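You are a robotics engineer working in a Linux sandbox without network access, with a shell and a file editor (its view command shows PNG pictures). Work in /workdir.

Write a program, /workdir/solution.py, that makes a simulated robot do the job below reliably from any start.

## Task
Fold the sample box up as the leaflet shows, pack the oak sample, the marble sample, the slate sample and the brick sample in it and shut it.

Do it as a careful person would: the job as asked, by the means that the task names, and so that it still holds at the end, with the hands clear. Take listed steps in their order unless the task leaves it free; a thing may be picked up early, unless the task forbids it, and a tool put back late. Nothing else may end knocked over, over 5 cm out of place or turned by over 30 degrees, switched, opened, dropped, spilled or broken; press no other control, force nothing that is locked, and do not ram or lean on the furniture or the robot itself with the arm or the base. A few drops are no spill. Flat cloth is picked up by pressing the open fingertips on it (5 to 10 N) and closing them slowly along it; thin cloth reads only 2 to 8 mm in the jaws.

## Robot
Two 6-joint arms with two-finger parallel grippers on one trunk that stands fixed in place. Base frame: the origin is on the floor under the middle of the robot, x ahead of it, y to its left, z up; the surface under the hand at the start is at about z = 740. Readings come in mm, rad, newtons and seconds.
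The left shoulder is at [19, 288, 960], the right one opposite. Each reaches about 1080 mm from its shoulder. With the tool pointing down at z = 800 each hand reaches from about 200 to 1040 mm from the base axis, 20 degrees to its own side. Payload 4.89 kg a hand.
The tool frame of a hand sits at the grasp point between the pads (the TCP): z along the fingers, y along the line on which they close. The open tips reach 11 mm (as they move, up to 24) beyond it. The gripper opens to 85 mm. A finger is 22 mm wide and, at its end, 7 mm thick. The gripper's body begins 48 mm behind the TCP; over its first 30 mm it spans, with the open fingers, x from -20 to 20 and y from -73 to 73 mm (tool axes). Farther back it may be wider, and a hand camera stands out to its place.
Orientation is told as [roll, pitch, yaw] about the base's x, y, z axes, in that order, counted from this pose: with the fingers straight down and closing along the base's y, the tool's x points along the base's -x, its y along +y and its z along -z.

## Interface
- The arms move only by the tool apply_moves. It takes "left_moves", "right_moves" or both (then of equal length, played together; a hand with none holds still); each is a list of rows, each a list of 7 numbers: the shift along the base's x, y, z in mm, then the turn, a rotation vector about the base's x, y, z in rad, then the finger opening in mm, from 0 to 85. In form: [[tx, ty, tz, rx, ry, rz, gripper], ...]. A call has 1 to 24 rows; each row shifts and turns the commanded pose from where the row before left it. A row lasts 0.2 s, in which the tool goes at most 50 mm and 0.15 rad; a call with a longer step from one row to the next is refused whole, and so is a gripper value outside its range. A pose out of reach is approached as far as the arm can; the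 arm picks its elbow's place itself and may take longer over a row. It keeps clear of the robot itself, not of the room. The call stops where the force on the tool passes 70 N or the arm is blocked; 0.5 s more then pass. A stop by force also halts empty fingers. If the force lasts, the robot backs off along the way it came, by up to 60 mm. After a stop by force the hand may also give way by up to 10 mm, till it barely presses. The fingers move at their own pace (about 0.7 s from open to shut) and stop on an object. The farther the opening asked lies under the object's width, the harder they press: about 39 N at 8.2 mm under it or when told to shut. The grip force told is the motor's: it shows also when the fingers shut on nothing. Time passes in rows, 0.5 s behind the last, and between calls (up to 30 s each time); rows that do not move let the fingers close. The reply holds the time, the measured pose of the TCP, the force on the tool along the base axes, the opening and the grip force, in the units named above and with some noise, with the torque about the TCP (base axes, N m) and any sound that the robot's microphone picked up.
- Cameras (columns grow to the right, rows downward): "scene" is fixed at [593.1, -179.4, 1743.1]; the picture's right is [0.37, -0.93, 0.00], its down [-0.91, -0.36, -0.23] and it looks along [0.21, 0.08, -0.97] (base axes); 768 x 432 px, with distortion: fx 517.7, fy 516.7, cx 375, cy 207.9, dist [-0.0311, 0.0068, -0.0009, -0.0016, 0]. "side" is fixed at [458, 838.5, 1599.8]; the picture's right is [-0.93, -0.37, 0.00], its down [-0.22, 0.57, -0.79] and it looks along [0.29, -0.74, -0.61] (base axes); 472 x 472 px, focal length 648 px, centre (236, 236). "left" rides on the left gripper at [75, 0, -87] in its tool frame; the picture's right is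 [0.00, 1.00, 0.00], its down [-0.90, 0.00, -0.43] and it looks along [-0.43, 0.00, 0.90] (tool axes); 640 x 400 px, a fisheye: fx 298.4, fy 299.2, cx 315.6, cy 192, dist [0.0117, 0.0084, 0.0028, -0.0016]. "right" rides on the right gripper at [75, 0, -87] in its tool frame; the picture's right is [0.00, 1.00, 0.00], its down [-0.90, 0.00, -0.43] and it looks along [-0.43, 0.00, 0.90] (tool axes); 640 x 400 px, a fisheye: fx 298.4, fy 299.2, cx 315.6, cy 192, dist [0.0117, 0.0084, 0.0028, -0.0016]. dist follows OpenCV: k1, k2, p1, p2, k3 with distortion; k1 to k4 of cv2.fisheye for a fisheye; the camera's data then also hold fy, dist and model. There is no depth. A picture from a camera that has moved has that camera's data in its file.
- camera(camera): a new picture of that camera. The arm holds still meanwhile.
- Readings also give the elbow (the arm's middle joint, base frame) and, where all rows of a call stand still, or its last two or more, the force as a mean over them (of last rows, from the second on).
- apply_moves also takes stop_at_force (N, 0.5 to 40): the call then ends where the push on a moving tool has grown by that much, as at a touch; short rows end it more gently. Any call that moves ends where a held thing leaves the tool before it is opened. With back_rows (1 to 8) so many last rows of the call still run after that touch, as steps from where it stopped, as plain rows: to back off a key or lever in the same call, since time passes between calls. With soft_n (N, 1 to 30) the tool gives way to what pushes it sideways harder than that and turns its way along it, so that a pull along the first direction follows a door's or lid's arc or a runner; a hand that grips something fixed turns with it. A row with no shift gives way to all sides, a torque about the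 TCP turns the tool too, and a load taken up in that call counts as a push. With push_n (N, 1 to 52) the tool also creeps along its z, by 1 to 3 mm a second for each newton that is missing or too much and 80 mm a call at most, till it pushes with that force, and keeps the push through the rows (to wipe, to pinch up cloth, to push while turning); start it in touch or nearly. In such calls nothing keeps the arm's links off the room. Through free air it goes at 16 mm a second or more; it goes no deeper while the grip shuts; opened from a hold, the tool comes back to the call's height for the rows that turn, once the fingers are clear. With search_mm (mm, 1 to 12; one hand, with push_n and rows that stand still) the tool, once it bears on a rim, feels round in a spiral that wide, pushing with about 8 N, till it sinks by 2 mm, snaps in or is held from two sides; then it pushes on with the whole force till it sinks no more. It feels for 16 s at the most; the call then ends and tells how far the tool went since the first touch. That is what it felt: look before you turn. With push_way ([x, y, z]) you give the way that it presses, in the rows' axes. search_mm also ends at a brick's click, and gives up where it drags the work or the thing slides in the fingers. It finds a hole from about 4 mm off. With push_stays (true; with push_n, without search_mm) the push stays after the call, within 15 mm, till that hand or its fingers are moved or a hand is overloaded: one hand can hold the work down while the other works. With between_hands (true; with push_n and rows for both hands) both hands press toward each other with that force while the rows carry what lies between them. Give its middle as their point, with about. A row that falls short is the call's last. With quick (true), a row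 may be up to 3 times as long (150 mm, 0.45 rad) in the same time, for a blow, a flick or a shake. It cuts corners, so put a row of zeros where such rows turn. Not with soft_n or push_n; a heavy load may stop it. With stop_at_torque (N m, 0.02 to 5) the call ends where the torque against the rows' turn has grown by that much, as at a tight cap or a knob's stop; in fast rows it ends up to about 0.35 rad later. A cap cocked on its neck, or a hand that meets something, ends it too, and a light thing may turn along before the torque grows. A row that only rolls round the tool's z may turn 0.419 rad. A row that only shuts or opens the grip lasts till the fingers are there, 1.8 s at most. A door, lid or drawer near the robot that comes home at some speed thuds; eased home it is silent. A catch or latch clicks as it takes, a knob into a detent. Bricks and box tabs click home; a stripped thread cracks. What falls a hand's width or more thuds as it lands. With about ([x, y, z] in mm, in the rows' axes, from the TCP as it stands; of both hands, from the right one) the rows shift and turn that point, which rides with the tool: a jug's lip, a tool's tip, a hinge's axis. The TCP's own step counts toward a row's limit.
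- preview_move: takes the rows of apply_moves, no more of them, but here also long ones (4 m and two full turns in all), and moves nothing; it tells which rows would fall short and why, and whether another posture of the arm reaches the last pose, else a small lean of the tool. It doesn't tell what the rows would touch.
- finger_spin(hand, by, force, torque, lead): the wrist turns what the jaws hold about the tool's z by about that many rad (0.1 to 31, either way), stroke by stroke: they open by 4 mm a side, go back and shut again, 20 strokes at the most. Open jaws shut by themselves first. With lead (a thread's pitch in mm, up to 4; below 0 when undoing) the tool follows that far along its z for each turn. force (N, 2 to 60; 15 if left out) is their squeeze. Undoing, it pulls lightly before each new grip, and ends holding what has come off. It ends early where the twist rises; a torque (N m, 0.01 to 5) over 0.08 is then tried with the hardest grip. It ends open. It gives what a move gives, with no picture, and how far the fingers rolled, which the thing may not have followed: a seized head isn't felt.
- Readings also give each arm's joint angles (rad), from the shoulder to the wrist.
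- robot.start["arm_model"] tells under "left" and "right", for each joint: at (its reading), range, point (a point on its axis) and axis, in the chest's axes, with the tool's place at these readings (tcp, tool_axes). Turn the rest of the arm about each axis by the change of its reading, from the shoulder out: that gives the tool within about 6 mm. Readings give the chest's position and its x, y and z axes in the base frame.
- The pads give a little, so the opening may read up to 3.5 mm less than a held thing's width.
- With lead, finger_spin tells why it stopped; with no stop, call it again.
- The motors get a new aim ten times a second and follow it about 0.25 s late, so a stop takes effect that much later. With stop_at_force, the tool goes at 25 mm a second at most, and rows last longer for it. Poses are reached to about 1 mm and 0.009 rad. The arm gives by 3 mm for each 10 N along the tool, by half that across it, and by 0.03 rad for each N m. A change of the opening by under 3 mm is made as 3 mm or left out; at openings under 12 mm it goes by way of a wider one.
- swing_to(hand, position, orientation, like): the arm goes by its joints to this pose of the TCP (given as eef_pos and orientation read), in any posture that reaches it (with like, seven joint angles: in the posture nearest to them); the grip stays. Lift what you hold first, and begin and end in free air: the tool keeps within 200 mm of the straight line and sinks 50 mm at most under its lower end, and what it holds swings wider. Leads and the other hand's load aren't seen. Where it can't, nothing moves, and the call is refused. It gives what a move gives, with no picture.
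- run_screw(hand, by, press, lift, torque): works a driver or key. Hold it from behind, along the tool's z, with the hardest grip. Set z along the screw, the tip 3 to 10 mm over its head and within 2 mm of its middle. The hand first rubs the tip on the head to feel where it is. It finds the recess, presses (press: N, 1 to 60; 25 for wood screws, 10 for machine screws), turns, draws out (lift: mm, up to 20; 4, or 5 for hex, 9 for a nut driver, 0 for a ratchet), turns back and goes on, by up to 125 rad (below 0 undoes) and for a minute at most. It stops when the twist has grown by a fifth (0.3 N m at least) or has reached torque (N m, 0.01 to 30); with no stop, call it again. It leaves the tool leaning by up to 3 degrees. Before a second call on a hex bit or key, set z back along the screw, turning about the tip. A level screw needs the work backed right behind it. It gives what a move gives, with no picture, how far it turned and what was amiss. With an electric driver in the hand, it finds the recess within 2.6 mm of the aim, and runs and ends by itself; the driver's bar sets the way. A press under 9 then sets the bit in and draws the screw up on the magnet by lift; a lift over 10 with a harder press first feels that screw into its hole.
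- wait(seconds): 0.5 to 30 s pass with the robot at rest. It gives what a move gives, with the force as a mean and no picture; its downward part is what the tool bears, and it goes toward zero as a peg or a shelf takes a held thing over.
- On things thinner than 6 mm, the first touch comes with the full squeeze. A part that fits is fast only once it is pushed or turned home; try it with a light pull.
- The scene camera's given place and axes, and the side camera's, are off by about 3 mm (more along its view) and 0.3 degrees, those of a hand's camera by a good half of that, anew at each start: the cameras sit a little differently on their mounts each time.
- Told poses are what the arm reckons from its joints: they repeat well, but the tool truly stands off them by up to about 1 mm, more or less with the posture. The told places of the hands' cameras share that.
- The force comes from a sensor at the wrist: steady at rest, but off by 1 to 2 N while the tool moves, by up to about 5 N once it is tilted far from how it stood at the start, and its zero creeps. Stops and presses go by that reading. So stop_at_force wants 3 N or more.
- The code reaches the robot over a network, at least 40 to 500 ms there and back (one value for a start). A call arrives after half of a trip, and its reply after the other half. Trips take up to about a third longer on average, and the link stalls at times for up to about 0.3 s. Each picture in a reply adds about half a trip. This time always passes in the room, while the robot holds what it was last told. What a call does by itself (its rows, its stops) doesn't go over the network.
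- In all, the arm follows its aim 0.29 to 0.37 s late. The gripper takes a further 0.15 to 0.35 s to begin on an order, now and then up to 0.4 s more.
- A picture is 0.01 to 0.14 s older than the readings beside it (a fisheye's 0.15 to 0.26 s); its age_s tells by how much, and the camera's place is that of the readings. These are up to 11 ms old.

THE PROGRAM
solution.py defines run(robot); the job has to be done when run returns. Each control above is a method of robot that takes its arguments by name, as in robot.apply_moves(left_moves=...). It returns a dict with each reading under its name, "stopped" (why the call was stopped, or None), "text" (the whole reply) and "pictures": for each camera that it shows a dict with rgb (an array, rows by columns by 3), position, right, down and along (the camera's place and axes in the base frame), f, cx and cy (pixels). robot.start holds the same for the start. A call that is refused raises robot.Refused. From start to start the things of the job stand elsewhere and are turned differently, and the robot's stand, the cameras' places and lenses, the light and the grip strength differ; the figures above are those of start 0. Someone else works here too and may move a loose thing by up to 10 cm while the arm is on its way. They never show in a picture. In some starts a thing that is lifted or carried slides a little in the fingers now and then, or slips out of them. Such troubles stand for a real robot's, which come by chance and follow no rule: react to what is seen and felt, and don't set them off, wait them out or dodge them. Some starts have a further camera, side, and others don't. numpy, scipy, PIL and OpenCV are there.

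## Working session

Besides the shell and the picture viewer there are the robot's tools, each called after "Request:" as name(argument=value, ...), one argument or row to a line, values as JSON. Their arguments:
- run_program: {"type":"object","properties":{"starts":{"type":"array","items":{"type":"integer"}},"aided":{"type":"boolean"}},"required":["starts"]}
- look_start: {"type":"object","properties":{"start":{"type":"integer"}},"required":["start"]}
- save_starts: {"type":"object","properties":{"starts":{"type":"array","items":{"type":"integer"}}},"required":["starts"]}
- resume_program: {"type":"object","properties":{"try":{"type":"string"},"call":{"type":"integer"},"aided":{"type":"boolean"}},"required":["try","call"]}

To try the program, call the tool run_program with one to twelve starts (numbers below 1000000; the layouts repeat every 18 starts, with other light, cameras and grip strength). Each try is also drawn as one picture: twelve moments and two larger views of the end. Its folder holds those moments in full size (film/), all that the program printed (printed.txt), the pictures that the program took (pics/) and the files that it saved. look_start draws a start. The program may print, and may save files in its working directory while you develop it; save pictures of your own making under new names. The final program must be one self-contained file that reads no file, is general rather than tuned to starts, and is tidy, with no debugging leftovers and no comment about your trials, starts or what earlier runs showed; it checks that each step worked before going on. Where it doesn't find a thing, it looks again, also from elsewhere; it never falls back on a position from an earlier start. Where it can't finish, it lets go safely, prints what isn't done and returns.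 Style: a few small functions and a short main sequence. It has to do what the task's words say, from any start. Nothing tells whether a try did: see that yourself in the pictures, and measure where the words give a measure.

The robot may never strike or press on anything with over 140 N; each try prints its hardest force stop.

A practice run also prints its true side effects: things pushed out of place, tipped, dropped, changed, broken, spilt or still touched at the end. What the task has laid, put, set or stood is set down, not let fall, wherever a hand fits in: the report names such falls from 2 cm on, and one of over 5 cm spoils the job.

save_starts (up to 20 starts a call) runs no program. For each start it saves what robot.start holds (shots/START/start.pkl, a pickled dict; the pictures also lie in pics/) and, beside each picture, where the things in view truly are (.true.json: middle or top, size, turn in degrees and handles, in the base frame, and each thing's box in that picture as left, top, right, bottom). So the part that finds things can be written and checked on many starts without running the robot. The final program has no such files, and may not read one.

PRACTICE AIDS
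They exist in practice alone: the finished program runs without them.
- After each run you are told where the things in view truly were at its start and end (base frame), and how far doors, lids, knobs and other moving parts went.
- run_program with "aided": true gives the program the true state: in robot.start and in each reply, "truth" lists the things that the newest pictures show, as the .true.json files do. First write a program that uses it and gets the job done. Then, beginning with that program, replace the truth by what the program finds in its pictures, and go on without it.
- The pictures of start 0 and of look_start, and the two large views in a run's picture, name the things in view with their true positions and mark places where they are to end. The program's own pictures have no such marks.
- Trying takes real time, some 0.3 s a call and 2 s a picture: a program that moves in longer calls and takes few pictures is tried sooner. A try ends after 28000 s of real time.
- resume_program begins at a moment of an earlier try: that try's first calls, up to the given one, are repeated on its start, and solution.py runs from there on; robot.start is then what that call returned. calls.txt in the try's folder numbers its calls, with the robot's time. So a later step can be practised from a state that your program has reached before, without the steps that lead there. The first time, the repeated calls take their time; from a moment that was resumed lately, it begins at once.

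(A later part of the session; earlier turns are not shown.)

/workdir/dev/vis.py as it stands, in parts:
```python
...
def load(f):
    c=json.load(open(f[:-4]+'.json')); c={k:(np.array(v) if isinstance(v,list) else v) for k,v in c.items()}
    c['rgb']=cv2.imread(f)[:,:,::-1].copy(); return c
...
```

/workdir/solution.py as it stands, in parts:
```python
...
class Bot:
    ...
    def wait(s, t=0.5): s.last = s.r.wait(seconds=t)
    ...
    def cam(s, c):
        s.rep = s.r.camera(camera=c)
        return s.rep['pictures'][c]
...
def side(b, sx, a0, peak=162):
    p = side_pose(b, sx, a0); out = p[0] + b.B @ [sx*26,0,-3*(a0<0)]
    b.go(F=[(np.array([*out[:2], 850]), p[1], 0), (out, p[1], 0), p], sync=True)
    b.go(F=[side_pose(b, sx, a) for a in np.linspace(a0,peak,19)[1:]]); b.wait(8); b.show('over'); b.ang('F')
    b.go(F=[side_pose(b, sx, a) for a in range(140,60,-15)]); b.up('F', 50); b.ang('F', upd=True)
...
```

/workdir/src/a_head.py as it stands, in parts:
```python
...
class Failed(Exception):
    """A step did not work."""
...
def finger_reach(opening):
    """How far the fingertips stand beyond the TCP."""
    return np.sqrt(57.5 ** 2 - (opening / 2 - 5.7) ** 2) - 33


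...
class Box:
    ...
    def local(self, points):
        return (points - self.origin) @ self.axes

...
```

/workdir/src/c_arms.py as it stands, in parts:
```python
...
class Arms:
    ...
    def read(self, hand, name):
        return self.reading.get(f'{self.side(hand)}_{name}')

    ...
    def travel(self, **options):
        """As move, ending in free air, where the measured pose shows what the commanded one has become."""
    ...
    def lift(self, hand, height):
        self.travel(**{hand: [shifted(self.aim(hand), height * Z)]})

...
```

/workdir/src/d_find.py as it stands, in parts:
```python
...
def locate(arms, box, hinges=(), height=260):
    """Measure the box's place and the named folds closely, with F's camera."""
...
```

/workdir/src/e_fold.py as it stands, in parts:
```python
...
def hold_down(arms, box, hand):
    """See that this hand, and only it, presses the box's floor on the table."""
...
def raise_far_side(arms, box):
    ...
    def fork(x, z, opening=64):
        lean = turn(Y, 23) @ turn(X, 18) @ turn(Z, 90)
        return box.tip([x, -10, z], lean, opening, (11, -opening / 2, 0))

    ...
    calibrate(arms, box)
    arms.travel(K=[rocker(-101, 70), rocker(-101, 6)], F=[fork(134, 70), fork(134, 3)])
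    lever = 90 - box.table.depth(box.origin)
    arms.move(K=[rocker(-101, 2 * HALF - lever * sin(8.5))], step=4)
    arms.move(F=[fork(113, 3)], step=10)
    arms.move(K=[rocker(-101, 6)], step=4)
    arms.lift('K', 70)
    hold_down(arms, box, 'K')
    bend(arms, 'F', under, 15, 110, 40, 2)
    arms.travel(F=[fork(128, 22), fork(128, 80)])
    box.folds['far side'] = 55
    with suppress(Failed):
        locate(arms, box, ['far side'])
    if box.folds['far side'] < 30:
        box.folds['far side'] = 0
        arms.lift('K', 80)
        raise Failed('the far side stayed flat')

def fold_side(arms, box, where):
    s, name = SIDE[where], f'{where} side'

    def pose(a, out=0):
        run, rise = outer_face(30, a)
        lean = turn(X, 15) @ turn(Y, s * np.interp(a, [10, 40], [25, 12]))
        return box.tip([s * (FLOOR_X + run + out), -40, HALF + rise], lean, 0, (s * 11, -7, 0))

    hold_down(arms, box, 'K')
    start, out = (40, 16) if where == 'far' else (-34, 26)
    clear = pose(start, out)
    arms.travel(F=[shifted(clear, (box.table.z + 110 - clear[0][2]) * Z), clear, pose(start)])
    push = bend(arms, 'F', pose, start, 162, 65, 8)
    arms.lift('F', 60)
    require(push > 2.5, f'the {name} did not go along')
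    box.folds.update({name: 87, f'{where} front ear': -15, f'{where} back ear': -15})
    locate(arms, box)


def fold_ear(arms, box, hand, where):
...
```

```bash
    arms.travel(**{hand: [pose(-45, 70), pose(-45)]})
    push = bend(arms, hand, pose, -45, 155, 60, 3)
    arms.lift(hand, 56)
    require(push > 0.5, f'the {name} did not go along')
    box.folds[name] = 87


def raise_front_wall(arms, box):
    """Reach under the front wall where it overhangs the table, and bend it up against the ears."""
    def pose(a, x=-70):
        run, rise = outer_face(27, a)
        offset = (-11 * max(0, cos(a)), 7, 0)
        return box.tip([x, -FLOOR_Y - run, HALF + rise], turn(Z, 30) @ turn(Y, -55), 0, offset)

    hold_down(arms, box, 'K')
    clear = pose(-40, -120)
    arms.travel(F=[shifted(clear, 100 * Z), clear, pose(-40)])
    push = bend(arms, 'F', pose, -40, 88, 30, 3)
    arms.travel(F=[clear, shifted(clear, box.axes @ [0, -40, 130])])
    require(push > 1.5, 'the front wall did not go along')
    box.folds['front wall'] = 50


def hook_front_wall(arms, box):
    """Bend the front wall's upper part inward with shut fingers: open ones would give way."""
    def against(hinge, radius, a):
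        lean, normal = turn(X, 20), np.array([0, -sin(a), -cos(a)])
        outline = np.array([(0, -7, 0), (0, 7, 0), (0, -13, -4), (0, 13, -4)]) @ (lean @ DOWN).T
        gap = HALF + np.max(outline @ -normal)
        return box.tip([0, hinge[0] - radius * cos(a), hinge[1] + radius * sin(a)] + gap * normal, lean)

    foot, top = (-FLOOR_Y, HALF), (-FLOOR_Y - 3, HALF + WALL)
    hold_down(arms, box, 'K')
    start = against(foot, 70, 28)
    arms.travel(F=[shifted(start, 80 * Z), start])
    arms.move(F=[against(foot, 70, a) for a in range(40, 81, 10)])
    push = bend(arms, 'F', lambda a: against(top, 25 + a / 15, a), 80, 192, 100, 4)
    arms.travel(F=[box.tip([0, -130, 110], turn(X, 20))])
    require(push > 1.5, 'the inner wall did not go along')


def roll_front_wall(arms, box):
    """Roll the inner wall over the ears between the jaws, and press its tabs into their slots."""
    def inner_pad(y, z, lean=30, opening=42):
        return box.tip([0, y, z], turn(X, lean), opening, (0, opening / 2, 0))

    def over(a):
        run, rise = outer_face(34, a)
        return inner_pad(-FLOOR_Y - 2 - run, HALF + WALL + rise)

    def down(a):
        run, rise = outer_face(27, 180 + a)
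        lean = np.interp(a, [0, 30, 60, 90], [30, 15, 5, 0])
        opening = round((WALL_TOP + HALF - run) / cos(lean))
        return inner_pad(WALL_TOP - FLOOR_Y - run - 2 * cos(a), max(21, HALF + WALL + rise), lean, opening)

    hold_down(arms, box, 'K')
    arms.travel(F=[inner_pad(-135, 120), inner_pad(-135, 56), inner_pad(-110, 58)])
    arms.move(F=[inner_pad(-90, 62), inner_pad(-72, 62), over(150), over(165), over(180)])
    for a in (15, 30, 42, 54, 68):
        with suppress(Slipped):
            arms.move(F=[down(a)] * 2)
    for z in (22, 24.5, 27):
        with suppress(Slipped):
            arms.move(F=[box.tip([0, -88, z], np.eye(3), 3)] * 5)
        rolled = 6.5 < arms.read('F', 'opening') < 11.5
        if rolled:
            break
    arms.grip('F', 30)
    arms.lift('F', 60)
    require(rolled, 'the inner wall did not roll in')

    arms.grip('F', 0)
    arms.travel(F=[box.tip([0, -88, 48], np.eye(3))])
    for force in (12, 40):
        arms.press('F', force, rows=6)
    height = arms.fingertips('F')[2]
    arms.lift('F', 50)
    require(38 < height < 43, 'the tabs did not go into their slots')
    box.folds.update({'front wall': 90, 'wall top': 90, 'inner wall': 90, 'far side': 89, 'near side': 89})
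    locate(arms, box)


def raise_back_wall(arms, box):
    """Lift the lid by its overhanging wing till the back wall stands."""
    def pose(a, x=-97):
        flat = max(0, cos(a))
        point = [x, FLOOR_Y + 105 * cos(a) + 14 * sin(a), 105 * sin(a) - 12 * flat]
        return box.tip(point, turn(Y, -55), 0, (-11 * flat, 0, 0))

    hold_down(arms, box, 'F')
    clear = pose(-6, -150)
    arms.travel(K=[shifted(clear, 100 * Z), clear, pose(0)])
    bend(arms, 'K', pose, 0, 96, 32, 8)
    arms.travel(K=[pose(32, -160), shifted(pose(32, -160), 200 * Z)])
    box.folds['back wall'] = 40
    measure_lid(arms, box)
    require(box.folds['back wall'] > 22, 'the back wall did not stay up')


def measure_lid(arms, box):
    """Measure with K's camera how far the back wall holds the open lid up."""
    for point in ([30, 230, 400], [30, 180, 380]):
        seen, quality = fit_box(arms.look_down('K', point), box, ['back wall'], ways=())
        if quality > GOOD_FIT:
            return box.take(seen)
    raise Failed('the lid does not look as it should')


def twist(arms, box, name, pose, peak):
    """Pinch a panel of the lid with K and turn it about its hinge. pose takes an angle, an opening and a setback."""
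    hold_down(arms, box, 'F')
    start = box.folds[name]
    arms.travel(K=[pose(start, 36, 110), pose(start, 36, 50), pose(start, 36, 0)])
    if arms.grip('K', 0) < 1.5:
        arms.travel(K=[pose(start, 36, 0)] * 3 + [pose(start, 36, 110)])
        measure_lid(arms, box)
        raise Failed(f'the fingers missed the {name}')
    box.folds[name] = 20
    bend(arms, 'K', lambda a: pose(a, 0, 0), start, peak, 67, 5)
    require(arms.read('K', 'opening') > 1.5, f'the {name} slid out of the fingers')
    arms.travel(K=[pose(67, 24, 0)] * 4 + [pose(67, 24, 90)])
    box.folds[name] = 66


def fold_wing(arms, box, where):
    s, wall = SIDE[where], box.folds['back wall']

    def pose(a, opening, back):
        wing = turn(X, wall - 90) @ turn(Z, -s * a)
        lean = wing @ turn(Y, s * 20)
        return box.tip(on_lid(wall, 0, s * LID_X, 136) + wing @ (s * 20 * X) + lean @ (back * Z), lean, opening)

    twist(arms, box, f'{where} wing', pose, 115)


def fold_flap(arms, box):
    wall = box.folds['back wall']

    def pose(a, opening, back):
        lean = turn(X, wall - 90 + a)
        return box.tip(on_lid(wall, 0, 0, LID) + lean @ ((13 + back) * Z), lean, opening)

    twist(arms, box, 'flap', pose, 112)
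E
cat > src/f_pack.py <<'E'


# ---------------------------------------------------------------- packing

def find_sample(arms, box, name):
    """The place and yaw of a sample's top, wherever it is in reach. Follows the box as well."""
    for cam in arms.overviews():
        seen, quality = search_box(cam, box, box.mirror)
        score, place, yaw = match_sample(cam, box.table, name, box.table.point(195, 0, SAMPLE_TOP), (200, 420), 3)
        if quality > GOOD_FIT and score > 0.12:
            if np.linalg.norm(seen.origin - box.origin) > 4 or abs(seen.yaw - box.yaw) > 2:
                box.take(seen)
            return place, yaw
    raise Failed(f'the {name} sample or the box is not to be seen')


def lean_to_reach(place):
    """How far the nearer hand's fingers have to point outward to reach a place on the table."""
    ahead = np.sqrt(880 ** 2 - (420 - abs(place[1])) ** 2)
    return np.clip(np.degrees(np.arcsin(np.clip((place[0] - 60 - ahead) / 260, 0, 1))), 10, 38)


def pick(arms, box, hand, name, place, yaw, lean):
    """Look at a sample again from close by, feel for what it lies on, and grip it just above that."""
    def fingers(point):
        return tool_pose(point, turn(Z, yaw) @ turn(Y, -lean), 62)

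    for height in (110, 70):
        cam = arms.look_from(hand, fingers(place + [-25, 0, height]))
        score, place, yaw = match_sample(cam, box.table, name, place, (30, 30), 1)
        require(score > 0.2, f'the {name} sample is not where it was')
    corner = 11 * sin(lean) * Z
    arms.travel(**{hand: [fingers(place + corner + 6 * Z)]})
    arms.move(**{hand: [fingers(place + corner - 26 * Z)]}, step=3, stop_at_force=3)
    ground = arms.fingertips(hand)[2] - corner[2]
    require(ground < 12, f'a finger landed on the {name} sample')
    arms.move(**{hand: [shifted(arms.aim(hand), 4.5 * Z)]})
    require(abs(arms.grip(hand, 40) - SAMPLE) < 4, f'the fingers missed the {name} sample')
    return ground


def put(arms, box, hand, spot, ground, lean):
    """Carry the gripped sample low past the lid and over the wall, and set it down on a spot of the box's floor."""
    start = arms.fingertips(hand)

    def fingers(x, y, height):
        return shifted(box.tip([x, y, start[2] - ground + height], turn(Y, -lean), SAMPLE), opening=40)

    arms.move(**{hand: [shifted(arms.aim(hand), (50 - ground) * Z), fingers(min(start[0], 230), min(start[1], 100), 50),
                        fingers(*spot, 50)]}, step=25)
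    arms.move(**{hand: [fingers(*spot, 12)]}, step=12)
    arms.move(**{hand: [fingers(*spot, -3)]}, step=3, stop_at_force=4)
    arms.grip(hand, 54)
    arms.lift(hand, 100)


def pack(arms, box, name):
    """Put a sample on its own spot in the box, and see that it lies there."""
    for _ in range(5):
        place, yaw = find_sample(arms, box, name)
        free = [spot for spot in SPOTS if spot not in box.taken]
        nearest = min(free, key=lambda spot: np.hypot(*(box.local(place)[:2] - spot)))
        if np.abs(box.local(place)[:2] - nearest).max() < 14:
            return box.taken.append(nearest)
        hand, lean = 'K' if place[1] * box.mirror > 0 else 'F', lean_to_reach(place)
        try:
            ground = pick(arms, box, hand, name, place, yaw, lean)
            put(arms, box, hand, free[-1 if lean > 28 else 0], ground, lean)
        except Failed as trouble:
            print(f'Packing the {name} sample: {trouble}')
            withdraw(arms, hand)
    raise Failed(f'the {name} sample is not in its place')


# ---------------------------------------------------------------- shutting

def tuck_wings(arms, box):
    """Squeeze both wings inward and swing the lid by them till they sit inside the sides."""
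    def fingers(stations, x, up=0):
        return {hand: [box.tip(on_lid(wall, lid, end * x, 125, 20) + up * Z, lean(hand, lid), 0, (end * 11, 0, 0))
                       for wall, lid in stations] for hand, end in END.items()}

    def lean(hand, lid):
        return turn(X, np.interp(lid, [8, 72], [-25, -50])) @ turn(Y, 15) if hand == 'K' else turn(Y, -25)

    arms.park()
    locate(arms, box, height=300)
    start, upright, low = (box.folds['back wall'], box.folds['lid']), (89, max(8, box.folds['lid'])), (89, 72)
    arms.travel(**fingers([start], 115, 120))
    arms.travel(**fingers([start], 115))
    arms.move(**fingers([start], 79.5), step=6)
    arms.move(**fingers([*np.linspace(start, upright, 9)[1:], *np.linspace(upright, low, 13)[1:]], 79.5))
    arms.move(**fingers([low], 110), step=10)
    arms.park()
    box.folds.update({'back wall': 90, 'lid': 64, 'far wing': 87, 'near wing': 87})
    with suppress(Failed):
        locate(arms, box, ['lid'], height=330)
        if box.folds['lid'] > 50:
            return
    box.folds.update({'back wall': 52, 'lid': 30, 'far wing': 66, 'near wing': 66})
    locate(arms, box, ['back wall', 'lid'], height=330)
    raise Failed('the lid sprang open again')


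def tuck_flap(arms, box):
    """With K behind the box, F lowers the lid with one finger and steers the flap in with the other."""
    def backing(y, z):
        return box.tip([0, y, z], turn(X, 3) @ turn(Z, -90), 0, (-11, 0, 0))

    def inner_finger(lid, along):
        return box.tip(on_lid(90, lid, 0, along, -HALF), turn(X, 26), 36, (0, 18, 0))

    arms.travel(K=[backing(125, 150), backing(125, 24), backing(93.5, 24)],
                F=[inner_finger(45, 160), inner_finger(52, 164), inner_finger(56, 165)])
    arms.move(F=[inner_finger(lid, 166) for lid in (64, 70, 76)], step=8)
    arms.move(F=[inner_finger(76, 141)], step=4)
    arms.move(F=[inner_finger(80.5, 139.5)], step=3)
    arms.move(F=[inner_finger(80.5, 164)], step=6)
    jammed = arms.move(F=[inner_finger(90.3, 164)], step=4, stop_at_force=10)
    arms.travel(F=[shifted(arms.aim('F'), box.axes @ [0, -10, 80])], K=[backing(125, 60)])
    arms.park()
    box.folds.update({'lid': 90, 'flap': 90})
    locate(arms, box, ['lid'])
    require(not jammed and box.folds['lid'] > 86, 'the flap did not go in')


def push_onto_table(arms, box):
    """Push the shut box clear of the table's edge."""
    def fingers(x, z):
        return box.tip([x, 0, z], np.eye(3), 85, (-11, 0, 0))

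    way = 125 - box.table.depth(box.origin)
    if way > 20:
        arms.travel(F=[fingers(-110, 100), fingers(-110, 18)])
        arms.move(F=[fingers(way - FLOOR_X, 18)], step=8)
        arms.travel(F=[fingers(way - 110, 18), fingers(way - 110, 100)])
    find_box(arms, box)


# ---------------------------------------------------------------- the job

STEPS = [
    ('raise the far side', raise_far_side),
    *[(f'fold the {where} side', fold_side, where) for where in SIDE],
    *[(f'fold the {where} front ear', fold_ear, 'F', where) for where in ('near', 'far')],
    ('raise the front wall', raise_front_wall),
    ('crease the inner wall', hook_front_wall),
    ('roll and lock the front wall', roll_front_wall),
    *[(f'fold the {where} back ear', fold_ear, 'K', where) for where in SIDE],
    ('raise the back wall', raise_back_wall),
    *[(f'fold the {where} wing', fold_wing, where) for where in ('near', 'far')],
    ('fold the flap', fold_flap),
    *[(f'pack the {name} sample', pack, name) for name in SAMPLE_COLOURS],
    ('tuck the wings in', tuck_wings),
    ('tuck the flap in', tuck_flap),
    ('push the box onto the table', push_onto_table)]


def withdraw(arms, hand):
    """Set down a sample if the hand holds one, let go, and back the hand off along its fingers and upward."""
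    width = arms.read(hand, 'opening')
    with suppress(Failed):
        if width > arms.aim(hand)[2] + 1.5:
            if width > 40:
                arms.move(**{hand: [shifted(arms.aim(hand), -arms.fingertips(hand)[2] * Z)]}, step=4, stop_at_force=4)
            arms.grip(hand, min(85, width + 10))
    if arms.fingertips(hand)[2] < 200:
        with suppress(Failed):
            back = shifted(arms.aim(hand), -50 * arms.aim(hand)[1][:, 2])
            arms.travel(**{hand: [back, shifted(back, 70 * Z)]})


def attempt(arms, box, title, step, *details):
    """Do a step, up to three times. Tells whether it worked."""
    for _ in range(3):
        try:
            step(arms, box, *details)
            return True
        except (Failed, arms.robot.Refused) as trouble:
            print(f'Trying to {title}: {trouble}')
            for hand in END:
                if not arms.holds_down(hand):
                    withdraw(arms, hand)
    return False


def run(robot):
    box = Box(Table())
    arms = Arms(robot, box)
    for index, step in enumerate(STEPS):
        if not attempt(arms, box, *step):
            for hand in END:
                withdraw(arms, hand)
            print('Not done:', '; '.join(title for title, *_ in STEPS[index:]))
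            return
    print('The box is folded, packed and shut.')
E
sed -i 's/        self.folds = dict.fromkeys(PANELS, 0.0)/        self.folds, self.taken = dict.fromkeys(PANELS, 0.0), []/; s/"""Where the box lies, and how far each panel is folded."""/"""Where the box lies, how far each panel is folded, and which of the SPOTS are taken."""/' src/a_head.py
cat > dev/dry.py <<'E'
import sys, glob; sys.path.insert(0,'dev')
from reach import margin
exec(''.join(open(f).read() for f in sorted(glob.glob('src/*.py'))))
class Dry(Arms):
    def __init__(s, box): s.box=box; s.aims={k:tool_pose(np.array([430,y,1010.]),np.eye(3)) for k,y in (('left',430),('right',-430))}; s.w={}; s.reading={}; s.rows=0
    def move(s, step=40, **o):
        paths=s.paths({h:o.pop(h) for h in END if h in o}, step); s.rows+=max(map(len,paths.values()))+3
        for h,path in paths.items():
            for p in path[1:]:
                m,s5=margin(1 if s.side(h)=='left' else -1,p[0],p[1]); a,b=s.w.get(h,(999,9)); s.w[h]=(min(a,m),min(b,s5))
            s.aims[s.side(h)]=path[-1]
    def measured(s,h): return s.aim(h)[:2]
    def read(s,h,n): return {'opening':max(s.aim(h)[2],9)}.get(n)
    def feel(s,*a): return np.zeros(3)
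    def picture(s,c): return {}
require=lambda *a:None
place_blank=calibrate=find_box=lambda *a:None
fit_box=lambda cam,box,*a,**k:(box,1)
res={}
for edge,dy in ((600,0),(650,0),(655,-10),(655,10)):
    box=Box(Table()); box.table.edge=edge; box.origin=box.table.point(WORK_DEPTH,WORK_Y+dy); arms=Dry(box)
    for title,f,*a in STEPS:
        if f is pack: continue
        arms.w={}; arms.rows=0; f(arms,box,*a)
        res.setdefault(title,[]).append(' '.join(f'{h}{v[0]:4.0f}/{v[1]:.2f}' for h,v in sorted(arms.w.items())))
    res[title]
for t,v in res.items(): print(f'{t:28}',' | '.join(f'{x:21}' for x in v))
for p in ((1008,0),(1008,25),(1008,54),(1008,104),(1008,134),(1008,203),(990,2),(958,4),(958,75),(958,174),(1030,0),(900,0)):
    L=lean_to_reach(p); print(p, round(L), [round(margin(1,*tool_pose(np.array([p[0]+dx,p[1],z]),turn(Z,yaw)@turn(Y,-L),62)[:2])[0]) for dx,z,yaw in ((0,750,0),(0,750,7),(-25,871,7))], round(margin(1,*tool_pose(np.array([p[0]-80,min(p[1],25),800]),turn(Y,-L),48)[:2])[0]), round(margin(1,*tool_pose(np.array([p[0]-311+31,-106,750]),turn(Y,-L),48)[:2])[0]))
E
python3 dev/dry.py
```

```text
raise the far side           F  78/0.93 K 240/0.92 | F  30/0.93 K 196/0.91 | F  28/0.93 K 187/0.92 | F  23/0.93 K 196/0.91
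fold the far side            F  96/0.96 K 240/0.92 | F  48/0.96 K 196/0.91 | F  46/0.96 K 187/0.92 | F  41/0.96 K 196/0.91
fold the near side           F 124/0.98 K 240/0.92 | F  79/0.98 K 196/0.91 | F  78/0.98 K 187/0.92 | F  70/0.98 K 196/0.91
fold the near front ear      F 172/0.98 K 240/0.92 | F 127/0.98 K 196/0.91 | F 126/0.98 K 187/0.92 | F 119/0.98 K 196/0.91
fold the far front ear       F 182/0.98 K 240/0.92 | F 133/0.98 K 196/0.91 | F 131/0.98 K 187/0.92 | F 126/0.98 K 196/0.91
raise the front wall         F 292/0.83 K 240/0.92 | F 243/0.85 K 196/0.91 | F 241/0.84 K 187/0.92 | F 236/0.86 K 196/0.91
crease the inner wall        F 307/0.87 K 240/0.92 | F 259/0.87 K 196/0.91 | F 257/0.87 K 187/0.92 | F 251/0.88 K 196/0.91
roll and lock the front wall F 124/0.87 K 240/0.92 | F  79/0.87 K 196/0.91 | F  78/0.87 K 187/0.92 | F  70/0.87 K 196/0.91
fold the far back ear        F 141/0.91 K 129/0.94 | F  96/0.91 K  83/0.94 | F  95/0.91 K  75/0.94 | F  88/0.91 K  83/0.94
fold the near back ear       F 296/0.91 K 222/0.99 | F 248/0.91 K 178/0.99 | F 246/0.91 K 169/0.99 | F 240/0.91 K 178/0.99
raise the back wall          F 296/0.91 K  85/0.85 | F 248/0.91 K  42/0.88 | F 246/0.91 K  35/0.87 | F 240/0.91 K  41/0.88
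fold the near wing           F 296/0.91 K 144/0.61 | F 248/0.91 K 101/0.61 | F 246/0.91 K  94/0.61 | F 240/0.91 K  99/0.61
fold the far wing            F 296/0.91 K  68/0.72 | F 248/0.91 K  19/0.72 | F 246/0.91 K  15/0.71 | F 240/0.91 K  14/0.72
fold the flap                F 296/0.91 K 129/0.64 | F 248/0.91 K  92/0.62 | F 246/0.91 K  81/0.63 | F 240/0.91 K  95/0.62
tuck the wings in            F 101/0.91 K  62/0.62 | F  57/0.91 K  16/0.63 | F  56/0.91 K   8/0.62 | F  49/0.91 K  15/0.63
tuck the flap in             F 115/0.90 K 182/1.00 | F  71/0.90 K 142/1.00 | F  70/0.90 K 133/1.00 | F  63/0.90 K 142/1.00
push the box onto the table  F 161/1.00            | F 116/1.00            | F 116/1.00            | F 108/1.00           
(1008, 0) 38 [12, 4, 26] 87 181
(1008, 25) 38 [24, 15, 38] 100 181
(1008, 54) 35 [29, 22, 43] 92 176
(1008, 104) 29 [35, 29, 47] 77 166
(1008, 134) 26 [37, 32, 49] 69 159
(1008, 203) 21 [40, 37, 52] 52 147
(990, 2) 37 [27, 19, 40] 101 193
(958, 4) 28 [36, 29, 45] 108 199
(958, 75) 20 [42, 37, 50] 92 179
(958, 174) 12 [45, 43, 53] 61 155
(1030, 0) 38 [-7, -16, 7] 68 165
(900, 0) 15 [44, 40, 49] 112 206
```

```bash
cd /workdir && python3 - <<'E'
s=open('src/e_fold.py').read()
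old=s[s.index("    bend(arms, 'F', under, 15, 110, 40, 2)"):s.index("def fold_side")]
s=s.replace(old,'''    push = bend(arms, 'F', under, 15, 110, 40, 2)
    arms.travel(F=[fork(128, 22), fork(128, 80)])
    if push < 1.5:
        arms.lift('K', 80)
        raise Failed('the far side stayed flat')
    box.folds['far side'] = 55


''')
s=s.replace('''    hold_down(arms, box, 'K')
    start, out = (40, 16)''','''    hold_down(arms, box, 'K')
    locate(arms, box, ['far side'])
    start, out = (40, 16)''')
s=s.replace('''f'{where} back ear': -15})
    locate(arms, box)
''','''f'{where} back ear': -15})
    if where == 'near':
        locate(arms, box)
''')
open('src/e_fold.py','w').write(s)
E
cat > dev/dbg.py <<'E'


# ======== development logging ========
import json as _json, time as _time
np.set_printoptions(precision=1, suppress=True, linewidth=200)
_S = dict(calls=0, truth=[], arms=None, states={})
def _short(n):
    for a, b in (('sample box ', ''), ('left ', 'L'), ('right ', 'R'), ('front ', 'f'), ('back ', 'b'), ('lid wing', 'wg'), ('lid flap', 'flap'), ('ear', 'e'), ('side', 's'), ('inner wall', 'in'), ('wall top', 'top'), ('wall', 'w')): n = n.replace(a, b)
    return n
def _true_pose():
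    T = {t['name'].replace('sample box ', ''): t for t in _S['truth']}
    if 'sample box' not in T: return None
    A, B = [0j], [complex(*T['sample box']['centre'][:2])]
    flat = all(abs(t.get('now', 0)) < 0.5 for t in T.values())
    piv = {'back wall': 91.5j, 'front wall': -91.5j, 'left side': -86.5, 'right side': 86.5}
    if flat: piv.update({'lid': 130.6j, 'lid flap': 303.4j, 'wall top': -130.6j, 'inner wall': -137.3j})
    for n, p in piv.items():
        if n in T: A.append(p); B.append(complex(*T[n]['pivot'][:2]))
    A, B = np.array(A), np.array(B)
    r = np.sum((B - B.mean()) * np.conj(A - A.mean())) + 1e-3 * np.exp(1j * np.radians(T['sample box']['yaw'])); r /= abs(r); o = B.mean() - r * A.mean()
    return np.array([o.real, o.imag, (np.degrees(np.angle(r)) + 90) % 180 - 90])
class _Robot:
    def __init__(s, r): s.r = r; s.start = r.start; s.Refused = r.Refused; s.aided = 'truth' in r.start
    def __getattr__(s, name):
        def call(**kw):
            rep = getattr(s.r, name)(**kw); _S['calls'] += 1
            if name == 'camera': _S['truth'] = rep.get('truth') or []
            extra = [l[:110] for l in rep['text'].split('\n') if name != 'camera' and not l.startswith(('clock', 'left_', 'right_', 'chest', 'left joints', 'right joints', 'truth')) and 'as much as was asked' not in l]
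            if extra: print('   !!', _S['calls'], extra)
            if 'left_ft_force' in rep:
                _log.write(f"{_S['calls']} {rep['clock']} {name} " + ' '.join(f"|{h} {_S['arms'].box.local(np.array(rep[d+'_eef_pos']) + (Rotation.from_euler('xyz', rep[d+'_orientation']).as_matrix() @ DOWN)[:, 2] * finger_reach(rep[d+'_opening']))} F{np.array(rep[d+'_ft_force']) @ _S['arms'].box.axes} g{rep[d+'_opening']}" for h, d in ((h, _S['arms'].side(h)) for h in 'FK')) + f' {extra or ""}\n'); _log.flush()
            return rep
        return call
_log = open('moves.txt', 'w')
def _angles(arms, *cams):
    if not arms.robot.aided: return
    T = {}
    for c in cams:
        arms.robot.camera(camera=arms.side(c) if c in END else c); T.update({t['name']: t for t in _S['truth']})
    print('     true', _true_pose(), ' '.join(f"{_short(n)}{t['now']:.0f}" for n, t in sorted(T.items()) if abs(t.get('now', 0)) > 0.5))
_fit_box, _match_sample, _bend, _attempt, _calibrate = fit_box, match_sample, bend, attempt, calibrate
def fit_box(cam, box, hinges=(), ways=(X, Y)):
    seen, q = _fit_box(cam, box, hinges, ways); t = _true_pose(); p = np.array([*seen.origin[:2], seen.yaw])
    if q > 0.55 or 'model' in cam and cam['model'] == 'fisheye':
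        print(f"   fit#{_S['calls']} q{q:.2f}", p, f'z{seen.origin[2]:.1f}' if len(ways) > 2 else '', *([] if t is None else ['err', p - t]), *[f'{_short(h)}{seen.folds[h]:.0f}' for h in hinges])
    else: print(f'   fit q{q:.2f}', end='')
    return seen, q
def match_sample(cam, table, name, middle, half, step):
    sc, p, yaw = _match_sample(cam, table, name, middle, half, step)
    t = [t for t in _S['truth'] if t['name'] == name + ' sample']
    print(f"   {name}#{_S['calls']} {sc:.2f}", p[:2], yaw, *(['err', p[:2] - t[0]['centre'][:2], (yaw - t[0]['yaw'] + 45) % 90 - 45] if t else []))
    return sc, p, yaw
def bend(*a):
    push = _bend(*a); print(f'   push {push:.1f}'); return push
def calibrate(arms, box):
    _calibrate(arms, box); t = _true_pose()
    print('   cal', box.origin, f'edge {box.table.edge:.1f} {box.table.yaw}', *([] if t is None else ['err', np.array([*box.origin[:2], box.yaw]) - t]), *arms.camera_shifts.values())
def attempt(arms, box, title, step, *details):
    index = [s[0] for s in STEPS].index(title); _S['arms'] = arms
    if _RESUME and index < _RESUME['index']: return True
    if _RESUME and index == _RESUME['index']:
        r = _RESUME; box.table.z, box.table.edge, box.table.yaw = r['table']; box.origin, box.yaw, box.mirror, box.folds = np.array(r['origin']), r['yaw'], r['mirror'], r['folds']
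        box.taken = [tuple(t) for t in r['taken']]; arms.camera_shifts = {k: np.array(v) for k, v in r['shifts'].items()}; _S['calls'] = r['calls']
        arms.aims = {k: (np.array(v[0]), np.array(v[1]), v[2]) for k, v in r['aims'].items()}
    if index >= _STOP: return True
    _S['states'][index] = dict(index=index, calls=_S['calls'], table=[box.table.z, box.table.edge, box.table.yaw], origin=box.origin, yaw=box.yaw, mirror=box.mirror, folds=dict(box.folds), taken=list(box.taken), shifts=dict(arms.camera_shifts), aims=dict(arms.aims))
    _json.dump(_S['states'], open('states.json', 'w'), default=lambda a: np.asarray(a).tolist())
    print(f"[{index}] {title} #{_S['calls']} t{arms.reading['clock']:.0f}"); _log.write(f'[{index}] {title}\n')
    ok = _attempt(arms, box, title, step, *details)
    if index in _TRUE: _angles(arms, *(['F'] if index < 8 else ['K'] if index < 14 else ['scene']))
    return ok
_run = run
def run(robot):
    robot = _Robot(robot)
    if 'left_eef_pos' not in robot.start: robot.start = {**robot.start, **robot.r.wait(seconds=0.5)}
    _run(robot)
E
cat > dev/mk.py <<'E'
"""mk.py final | mk.py dev [stop] [try index]"""
import sys, glob, json
src=''.join(open(f).read() for f in sorted(glob.glob('/workdir/src/*.py')))
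if sys.argv[1]!='final':
    stop=int(sys.argv[2]) if len(sys.argv)>2 else 99; resume=None
    if len(sys.argv)>4:
        d=glob.glob(f'/workdir/runs/{sys.argv[3]}*')[0]
        resume=json.load(open(glob.glob(d+'/**/states.json',recursive=True)[0]))[sys.argv[4]]; print('resume',d.split('/')[-1],'call',resume['calls'])
    src+=f'\n_STOP, _RESUME, _TRUE = {stop}, {resume!r}, range(99)\n'+open('/workdir/dev/dbg.py').read()
open('/workdir/solution.py','w').write(src); compile(src,'s','exec')
E
python3 dev/mk.py dev 8; python3 -m pyflakes solution.py 2>/dev/null | head
```

```text
(no output)
```

Request:
run_program(
  starts=[6],
  aided=true,
)

```text
start 6: the program ran to its end; ended at 302 s after 138 calls; force stops 0; side effects: none; picture: runs/028_start6/film.png
truly, at the start (base frame, mm): sample box middle [766.0, -4.0, 741.0], turned 6.0 degrees; oak sample middle [1008.0, 133.0, 753.0], turned -87.0 degrees; sample box inside top [765.0, -3.0, 743.0], turned 6.0 degrees; marble sample middle [1008.0, 54.0, 753.0], turned -94.0 degrees; slate sample middle [1008.0, -25.0, 753.0], turned -92.0 degrees; brick sample middle [1008.0, -104.0, 753.0], turned -85.0 degrees; sample box left lid wing middle [646.0, 204.0, 741.0], turned to 0.0 degrees (shut 90.0, open 0.0); sample box left back ear middle [649.0, 95.0, 741.0], turned to 0.0 degrees (shut 90.0, open 0.0); sample box left front ear middle [672.0, -127.0, 741.0], turned to 0.0 degrees (shut 90.0, open 0.0); sample box lid middle [743.0, 212.0, 741.0], turned to 0.0 degrees (shut 90.0, open 0.0); sample box lid flap middle [732.0, 313.0, 741.0], turned to 0.0 degrees (shut 90.0, open 0.0); sample box inner wall middle [782.0, -160.0, 741.0], turned to 0.0 degrees (shut 90.0,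 open 0.0); sample box wall top middle [780.0, -138.0, 741.0], turned to 0.0 degrees (shut 90.0, open 0.0); sample box back wall middle [754.0, 106.0, 741.0], turned to -0.0 degrees (shut 90.0, open 0.0); sample box front wall middle [777.0, -115.0, 741.0], turned to -0.0 degrees (shut 90.0, open 0.0); sample box left side middle [660.0, -15.0, 741.0], turned to 0.0 degrees (shut 90.0, open 0.0)
truly, at the end (base frame, mm): sample box middle [696.0, -74.0, 742.0], turned 1.0 degrees; oak sample middle [1008.0, 133.0, 753.0], turned -87.0 degrees; sample box inside top [696.0, -73.0, 743.0], turned 1.0 degrees; marble sample middle [1008.0, 54.0, 753.0], turned -94.0 degrees; slate sample middle [1008.0, -25.0, 753.0], turned -92.0 degrees; brick sample middle [1008.0, -104.0, 753.0], turned -85.0 degrees; sample box back wall middle [695.0, 37.0, 741.0], turned to -0.0 degrees (shut 90.0, open 0.0); sample box right back ear middle [788.0, 37.0, 760.0], turned to -12.6 degrees (shut 90.0, open 0.0); sample box right side middle [784.0, -73.0, 761.0], turned to 86.4 degrees (shut 90.0, open 0.0); sample box left back ear middle [600.0, 34.0, 761.0], turned to -21.0 degrees (shut 90.0, open 0.0); sample box left side middle [609.0, -75.0, 761.0], turned to 88.7 degrees (shut 90.0, open 0.0); sample box inner wall middle [698.0, -171.0, 787.0], turned to 46.0 degrees (shut 90.0, open 0.0); sample box lid middle [694.0, 143.0, 741.0], turned to 0.0 degrees (shut 90.0, open 0.0); sample box right front ear middle [761.0, -164.0, 762.0], turned to 85.1 degrees (shut 90.0, open 0.0); sample box left front ear middle [635.0, -165.0, 761.0], turned to 86.2 degrees (shut 90.0, open 0.0); sample box front wall middle [698.0, -178.0, 757.0], turned to 50.8 degrees (shut 90.0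, open 0.0)
truly, parts that move: sample box left lid wing turns from 90 (shut) to 0 (open) degrees: 0 at the start, 0 to 0 on the way, 0 at the end; sample box left back ear turns from 90 (shut) to 0 (open) degrees: 0 at the start, -43.2 to 0 on the way, -21 at the end; sample box left front ear turns from 90 (shut) to 0 (open) degrees: 0 at the start, -43.3 to 151 on the way, 86.2 at the end; sample box lid turns from 90 (shut) to 0 (open) degrees: 0 at the start, 0 to 0 on the way, 0 at the end; sample box lid flap turns from 90 (shut) to 0 (open) degrees: 0 at the start, 0 to 0 on the way, 0 at the end; sample box inner wall turns from 90 (shut) to 0 (open) degrees: 0 at the start, 0 to 81.4 on the way, 46 at the end; sample box wall top turns from 90 (shut) to 0 (open) degrees: 0 at the start, 0 to 97.8 on the way, 56.4 at the end; sample box back wall turns from 90 (shut) to 0 (open) degrees: -0 at the start, -0 to 0.5 on the way, -0 at the end
-71.1   0.6]  err [5.1 1.6 0.2]
   fit#8 q0.64 [702.4  86.4   4.8]  err [ -2.7 159.1   4.4]
   fit#14 q0.96 [703.7 -74.2   0.5]  err [4.9 2.1 0. ]
   fit#14 q0.64 [696.5  82.7   4.8]  err [ -2.4 159.1   4.2]
   fit#15 q0.96 [703.6 -74.3   0.6]  err [4.7 2.1 0. ]
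   fit#17 q0.95 [698.9 -78.6   0.5] z741.6 err [ 0.  -2.4 -0.1]
   !! 19 ['right hand out of reach, approached as far as the arm can: row 22 (row 22: joint 6 at its end (1 is at the sho']
   fit#20 q0.97 [698.6 -76.6   0.4] z739.4 err [-0.2 -0.3 -0.1]
   fit#26 q0.96 [699.7 -78.4   0.3] z739.5 err [ 0.8 -2.1 -0.3]
   cal [699.3 -77.4 739.7] edge 649.8 0.0 err [ 0.5 -1.1 -0.3] [ 1.  -0.3 -0.2] [ 1.3 -0.1  1.9] [ 0.3  4.9 -1.7]
   push 7.0
     true [693.8 -76.8  -0.6] Rs49
[1] fold the far side #40 t97
   fit#42 q0.87 [694.5 -78.6  -0.8]  err [ 0.7 -1.8 -0.1] far s51
   push 12.7
     true [693.8 -76.8  -0.6] Rbe-13 Rfe-13 Rs86
[2] fold the near side #49 t122
   fit#51 q0.84 [694.3 -78.4  -0.9]  err [ 0.1 -1.8 -0.1] far s87
   push 13.4
   fit#59 q0.83 [697.6 -78.7   0.3]  err [ 0.2 -2.3 -0. ]
     true [697.4 -76.4   0.3] Lbe-21 Ls88 Rbe-13 Rfe-13 Rs86
[3] fold the near front ear #60 t148
   push 0.5
     true [697.2 -76.4   0.5] Lbe-21 Lfe86 Ls85 Rbe-13 Rs86
[4] fold the far front ear #67 t166
   push 0.7
     true [697.2 -76.4   0.5] Lbe-21 Lfe86 Ls85 Rbe-13 Rfe85 Rs82
[5] raise the front wall #74 t183
   push 3.5
     true [697.2 -76.2   0.6] fw48 Lbe-21 Lfe86 Ls85 Rbe-13 Rfe85 Rs82
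[6] crease the inner wall #81 t199
   push 10.5
     true [697.2 -76.2   0.6] fw52 in11 Lbe-21 Lfe86 Ls85 Rbe-13 Rfe85 Rs85 top38
[7] roll and lock the front wall #89 t218
Trying to roll and lock the front wall: the inner wall did not roll in
Trying to roll and lock the front wall: the inner wall did not roll in
   fit#133 q0.62 [698.6 -99.3   0.7]  err [  1.8 -23.5   0. ]
   fit#135 q0.62 [698.4 -99.1   0.6]  err [  1.6 -23.3  -0.1]
Trying to roll and lock the front wall: the box does not look as it should
   !! 136 ['right hand out of reach, approached as far as the arm can: row 4 (row 4: joint 3 at its end (1 is at the shoul']
     true [696.8 -75.8   0.6] fw51 in46 Lbe-21 Lfe86 Ls89 Rbe-13 Rfe85 Rs86
Not done: roll and lock the front wall; fold the far back ear; fold the near back ear; raise the back wall; fold the near wing; fold the far wing; fold the flap; pack the oak sample; pack the marble sample; pack the slate sample; pack the brick sample; tuck the wings in; tuck the flap in; push the box onto the table
```

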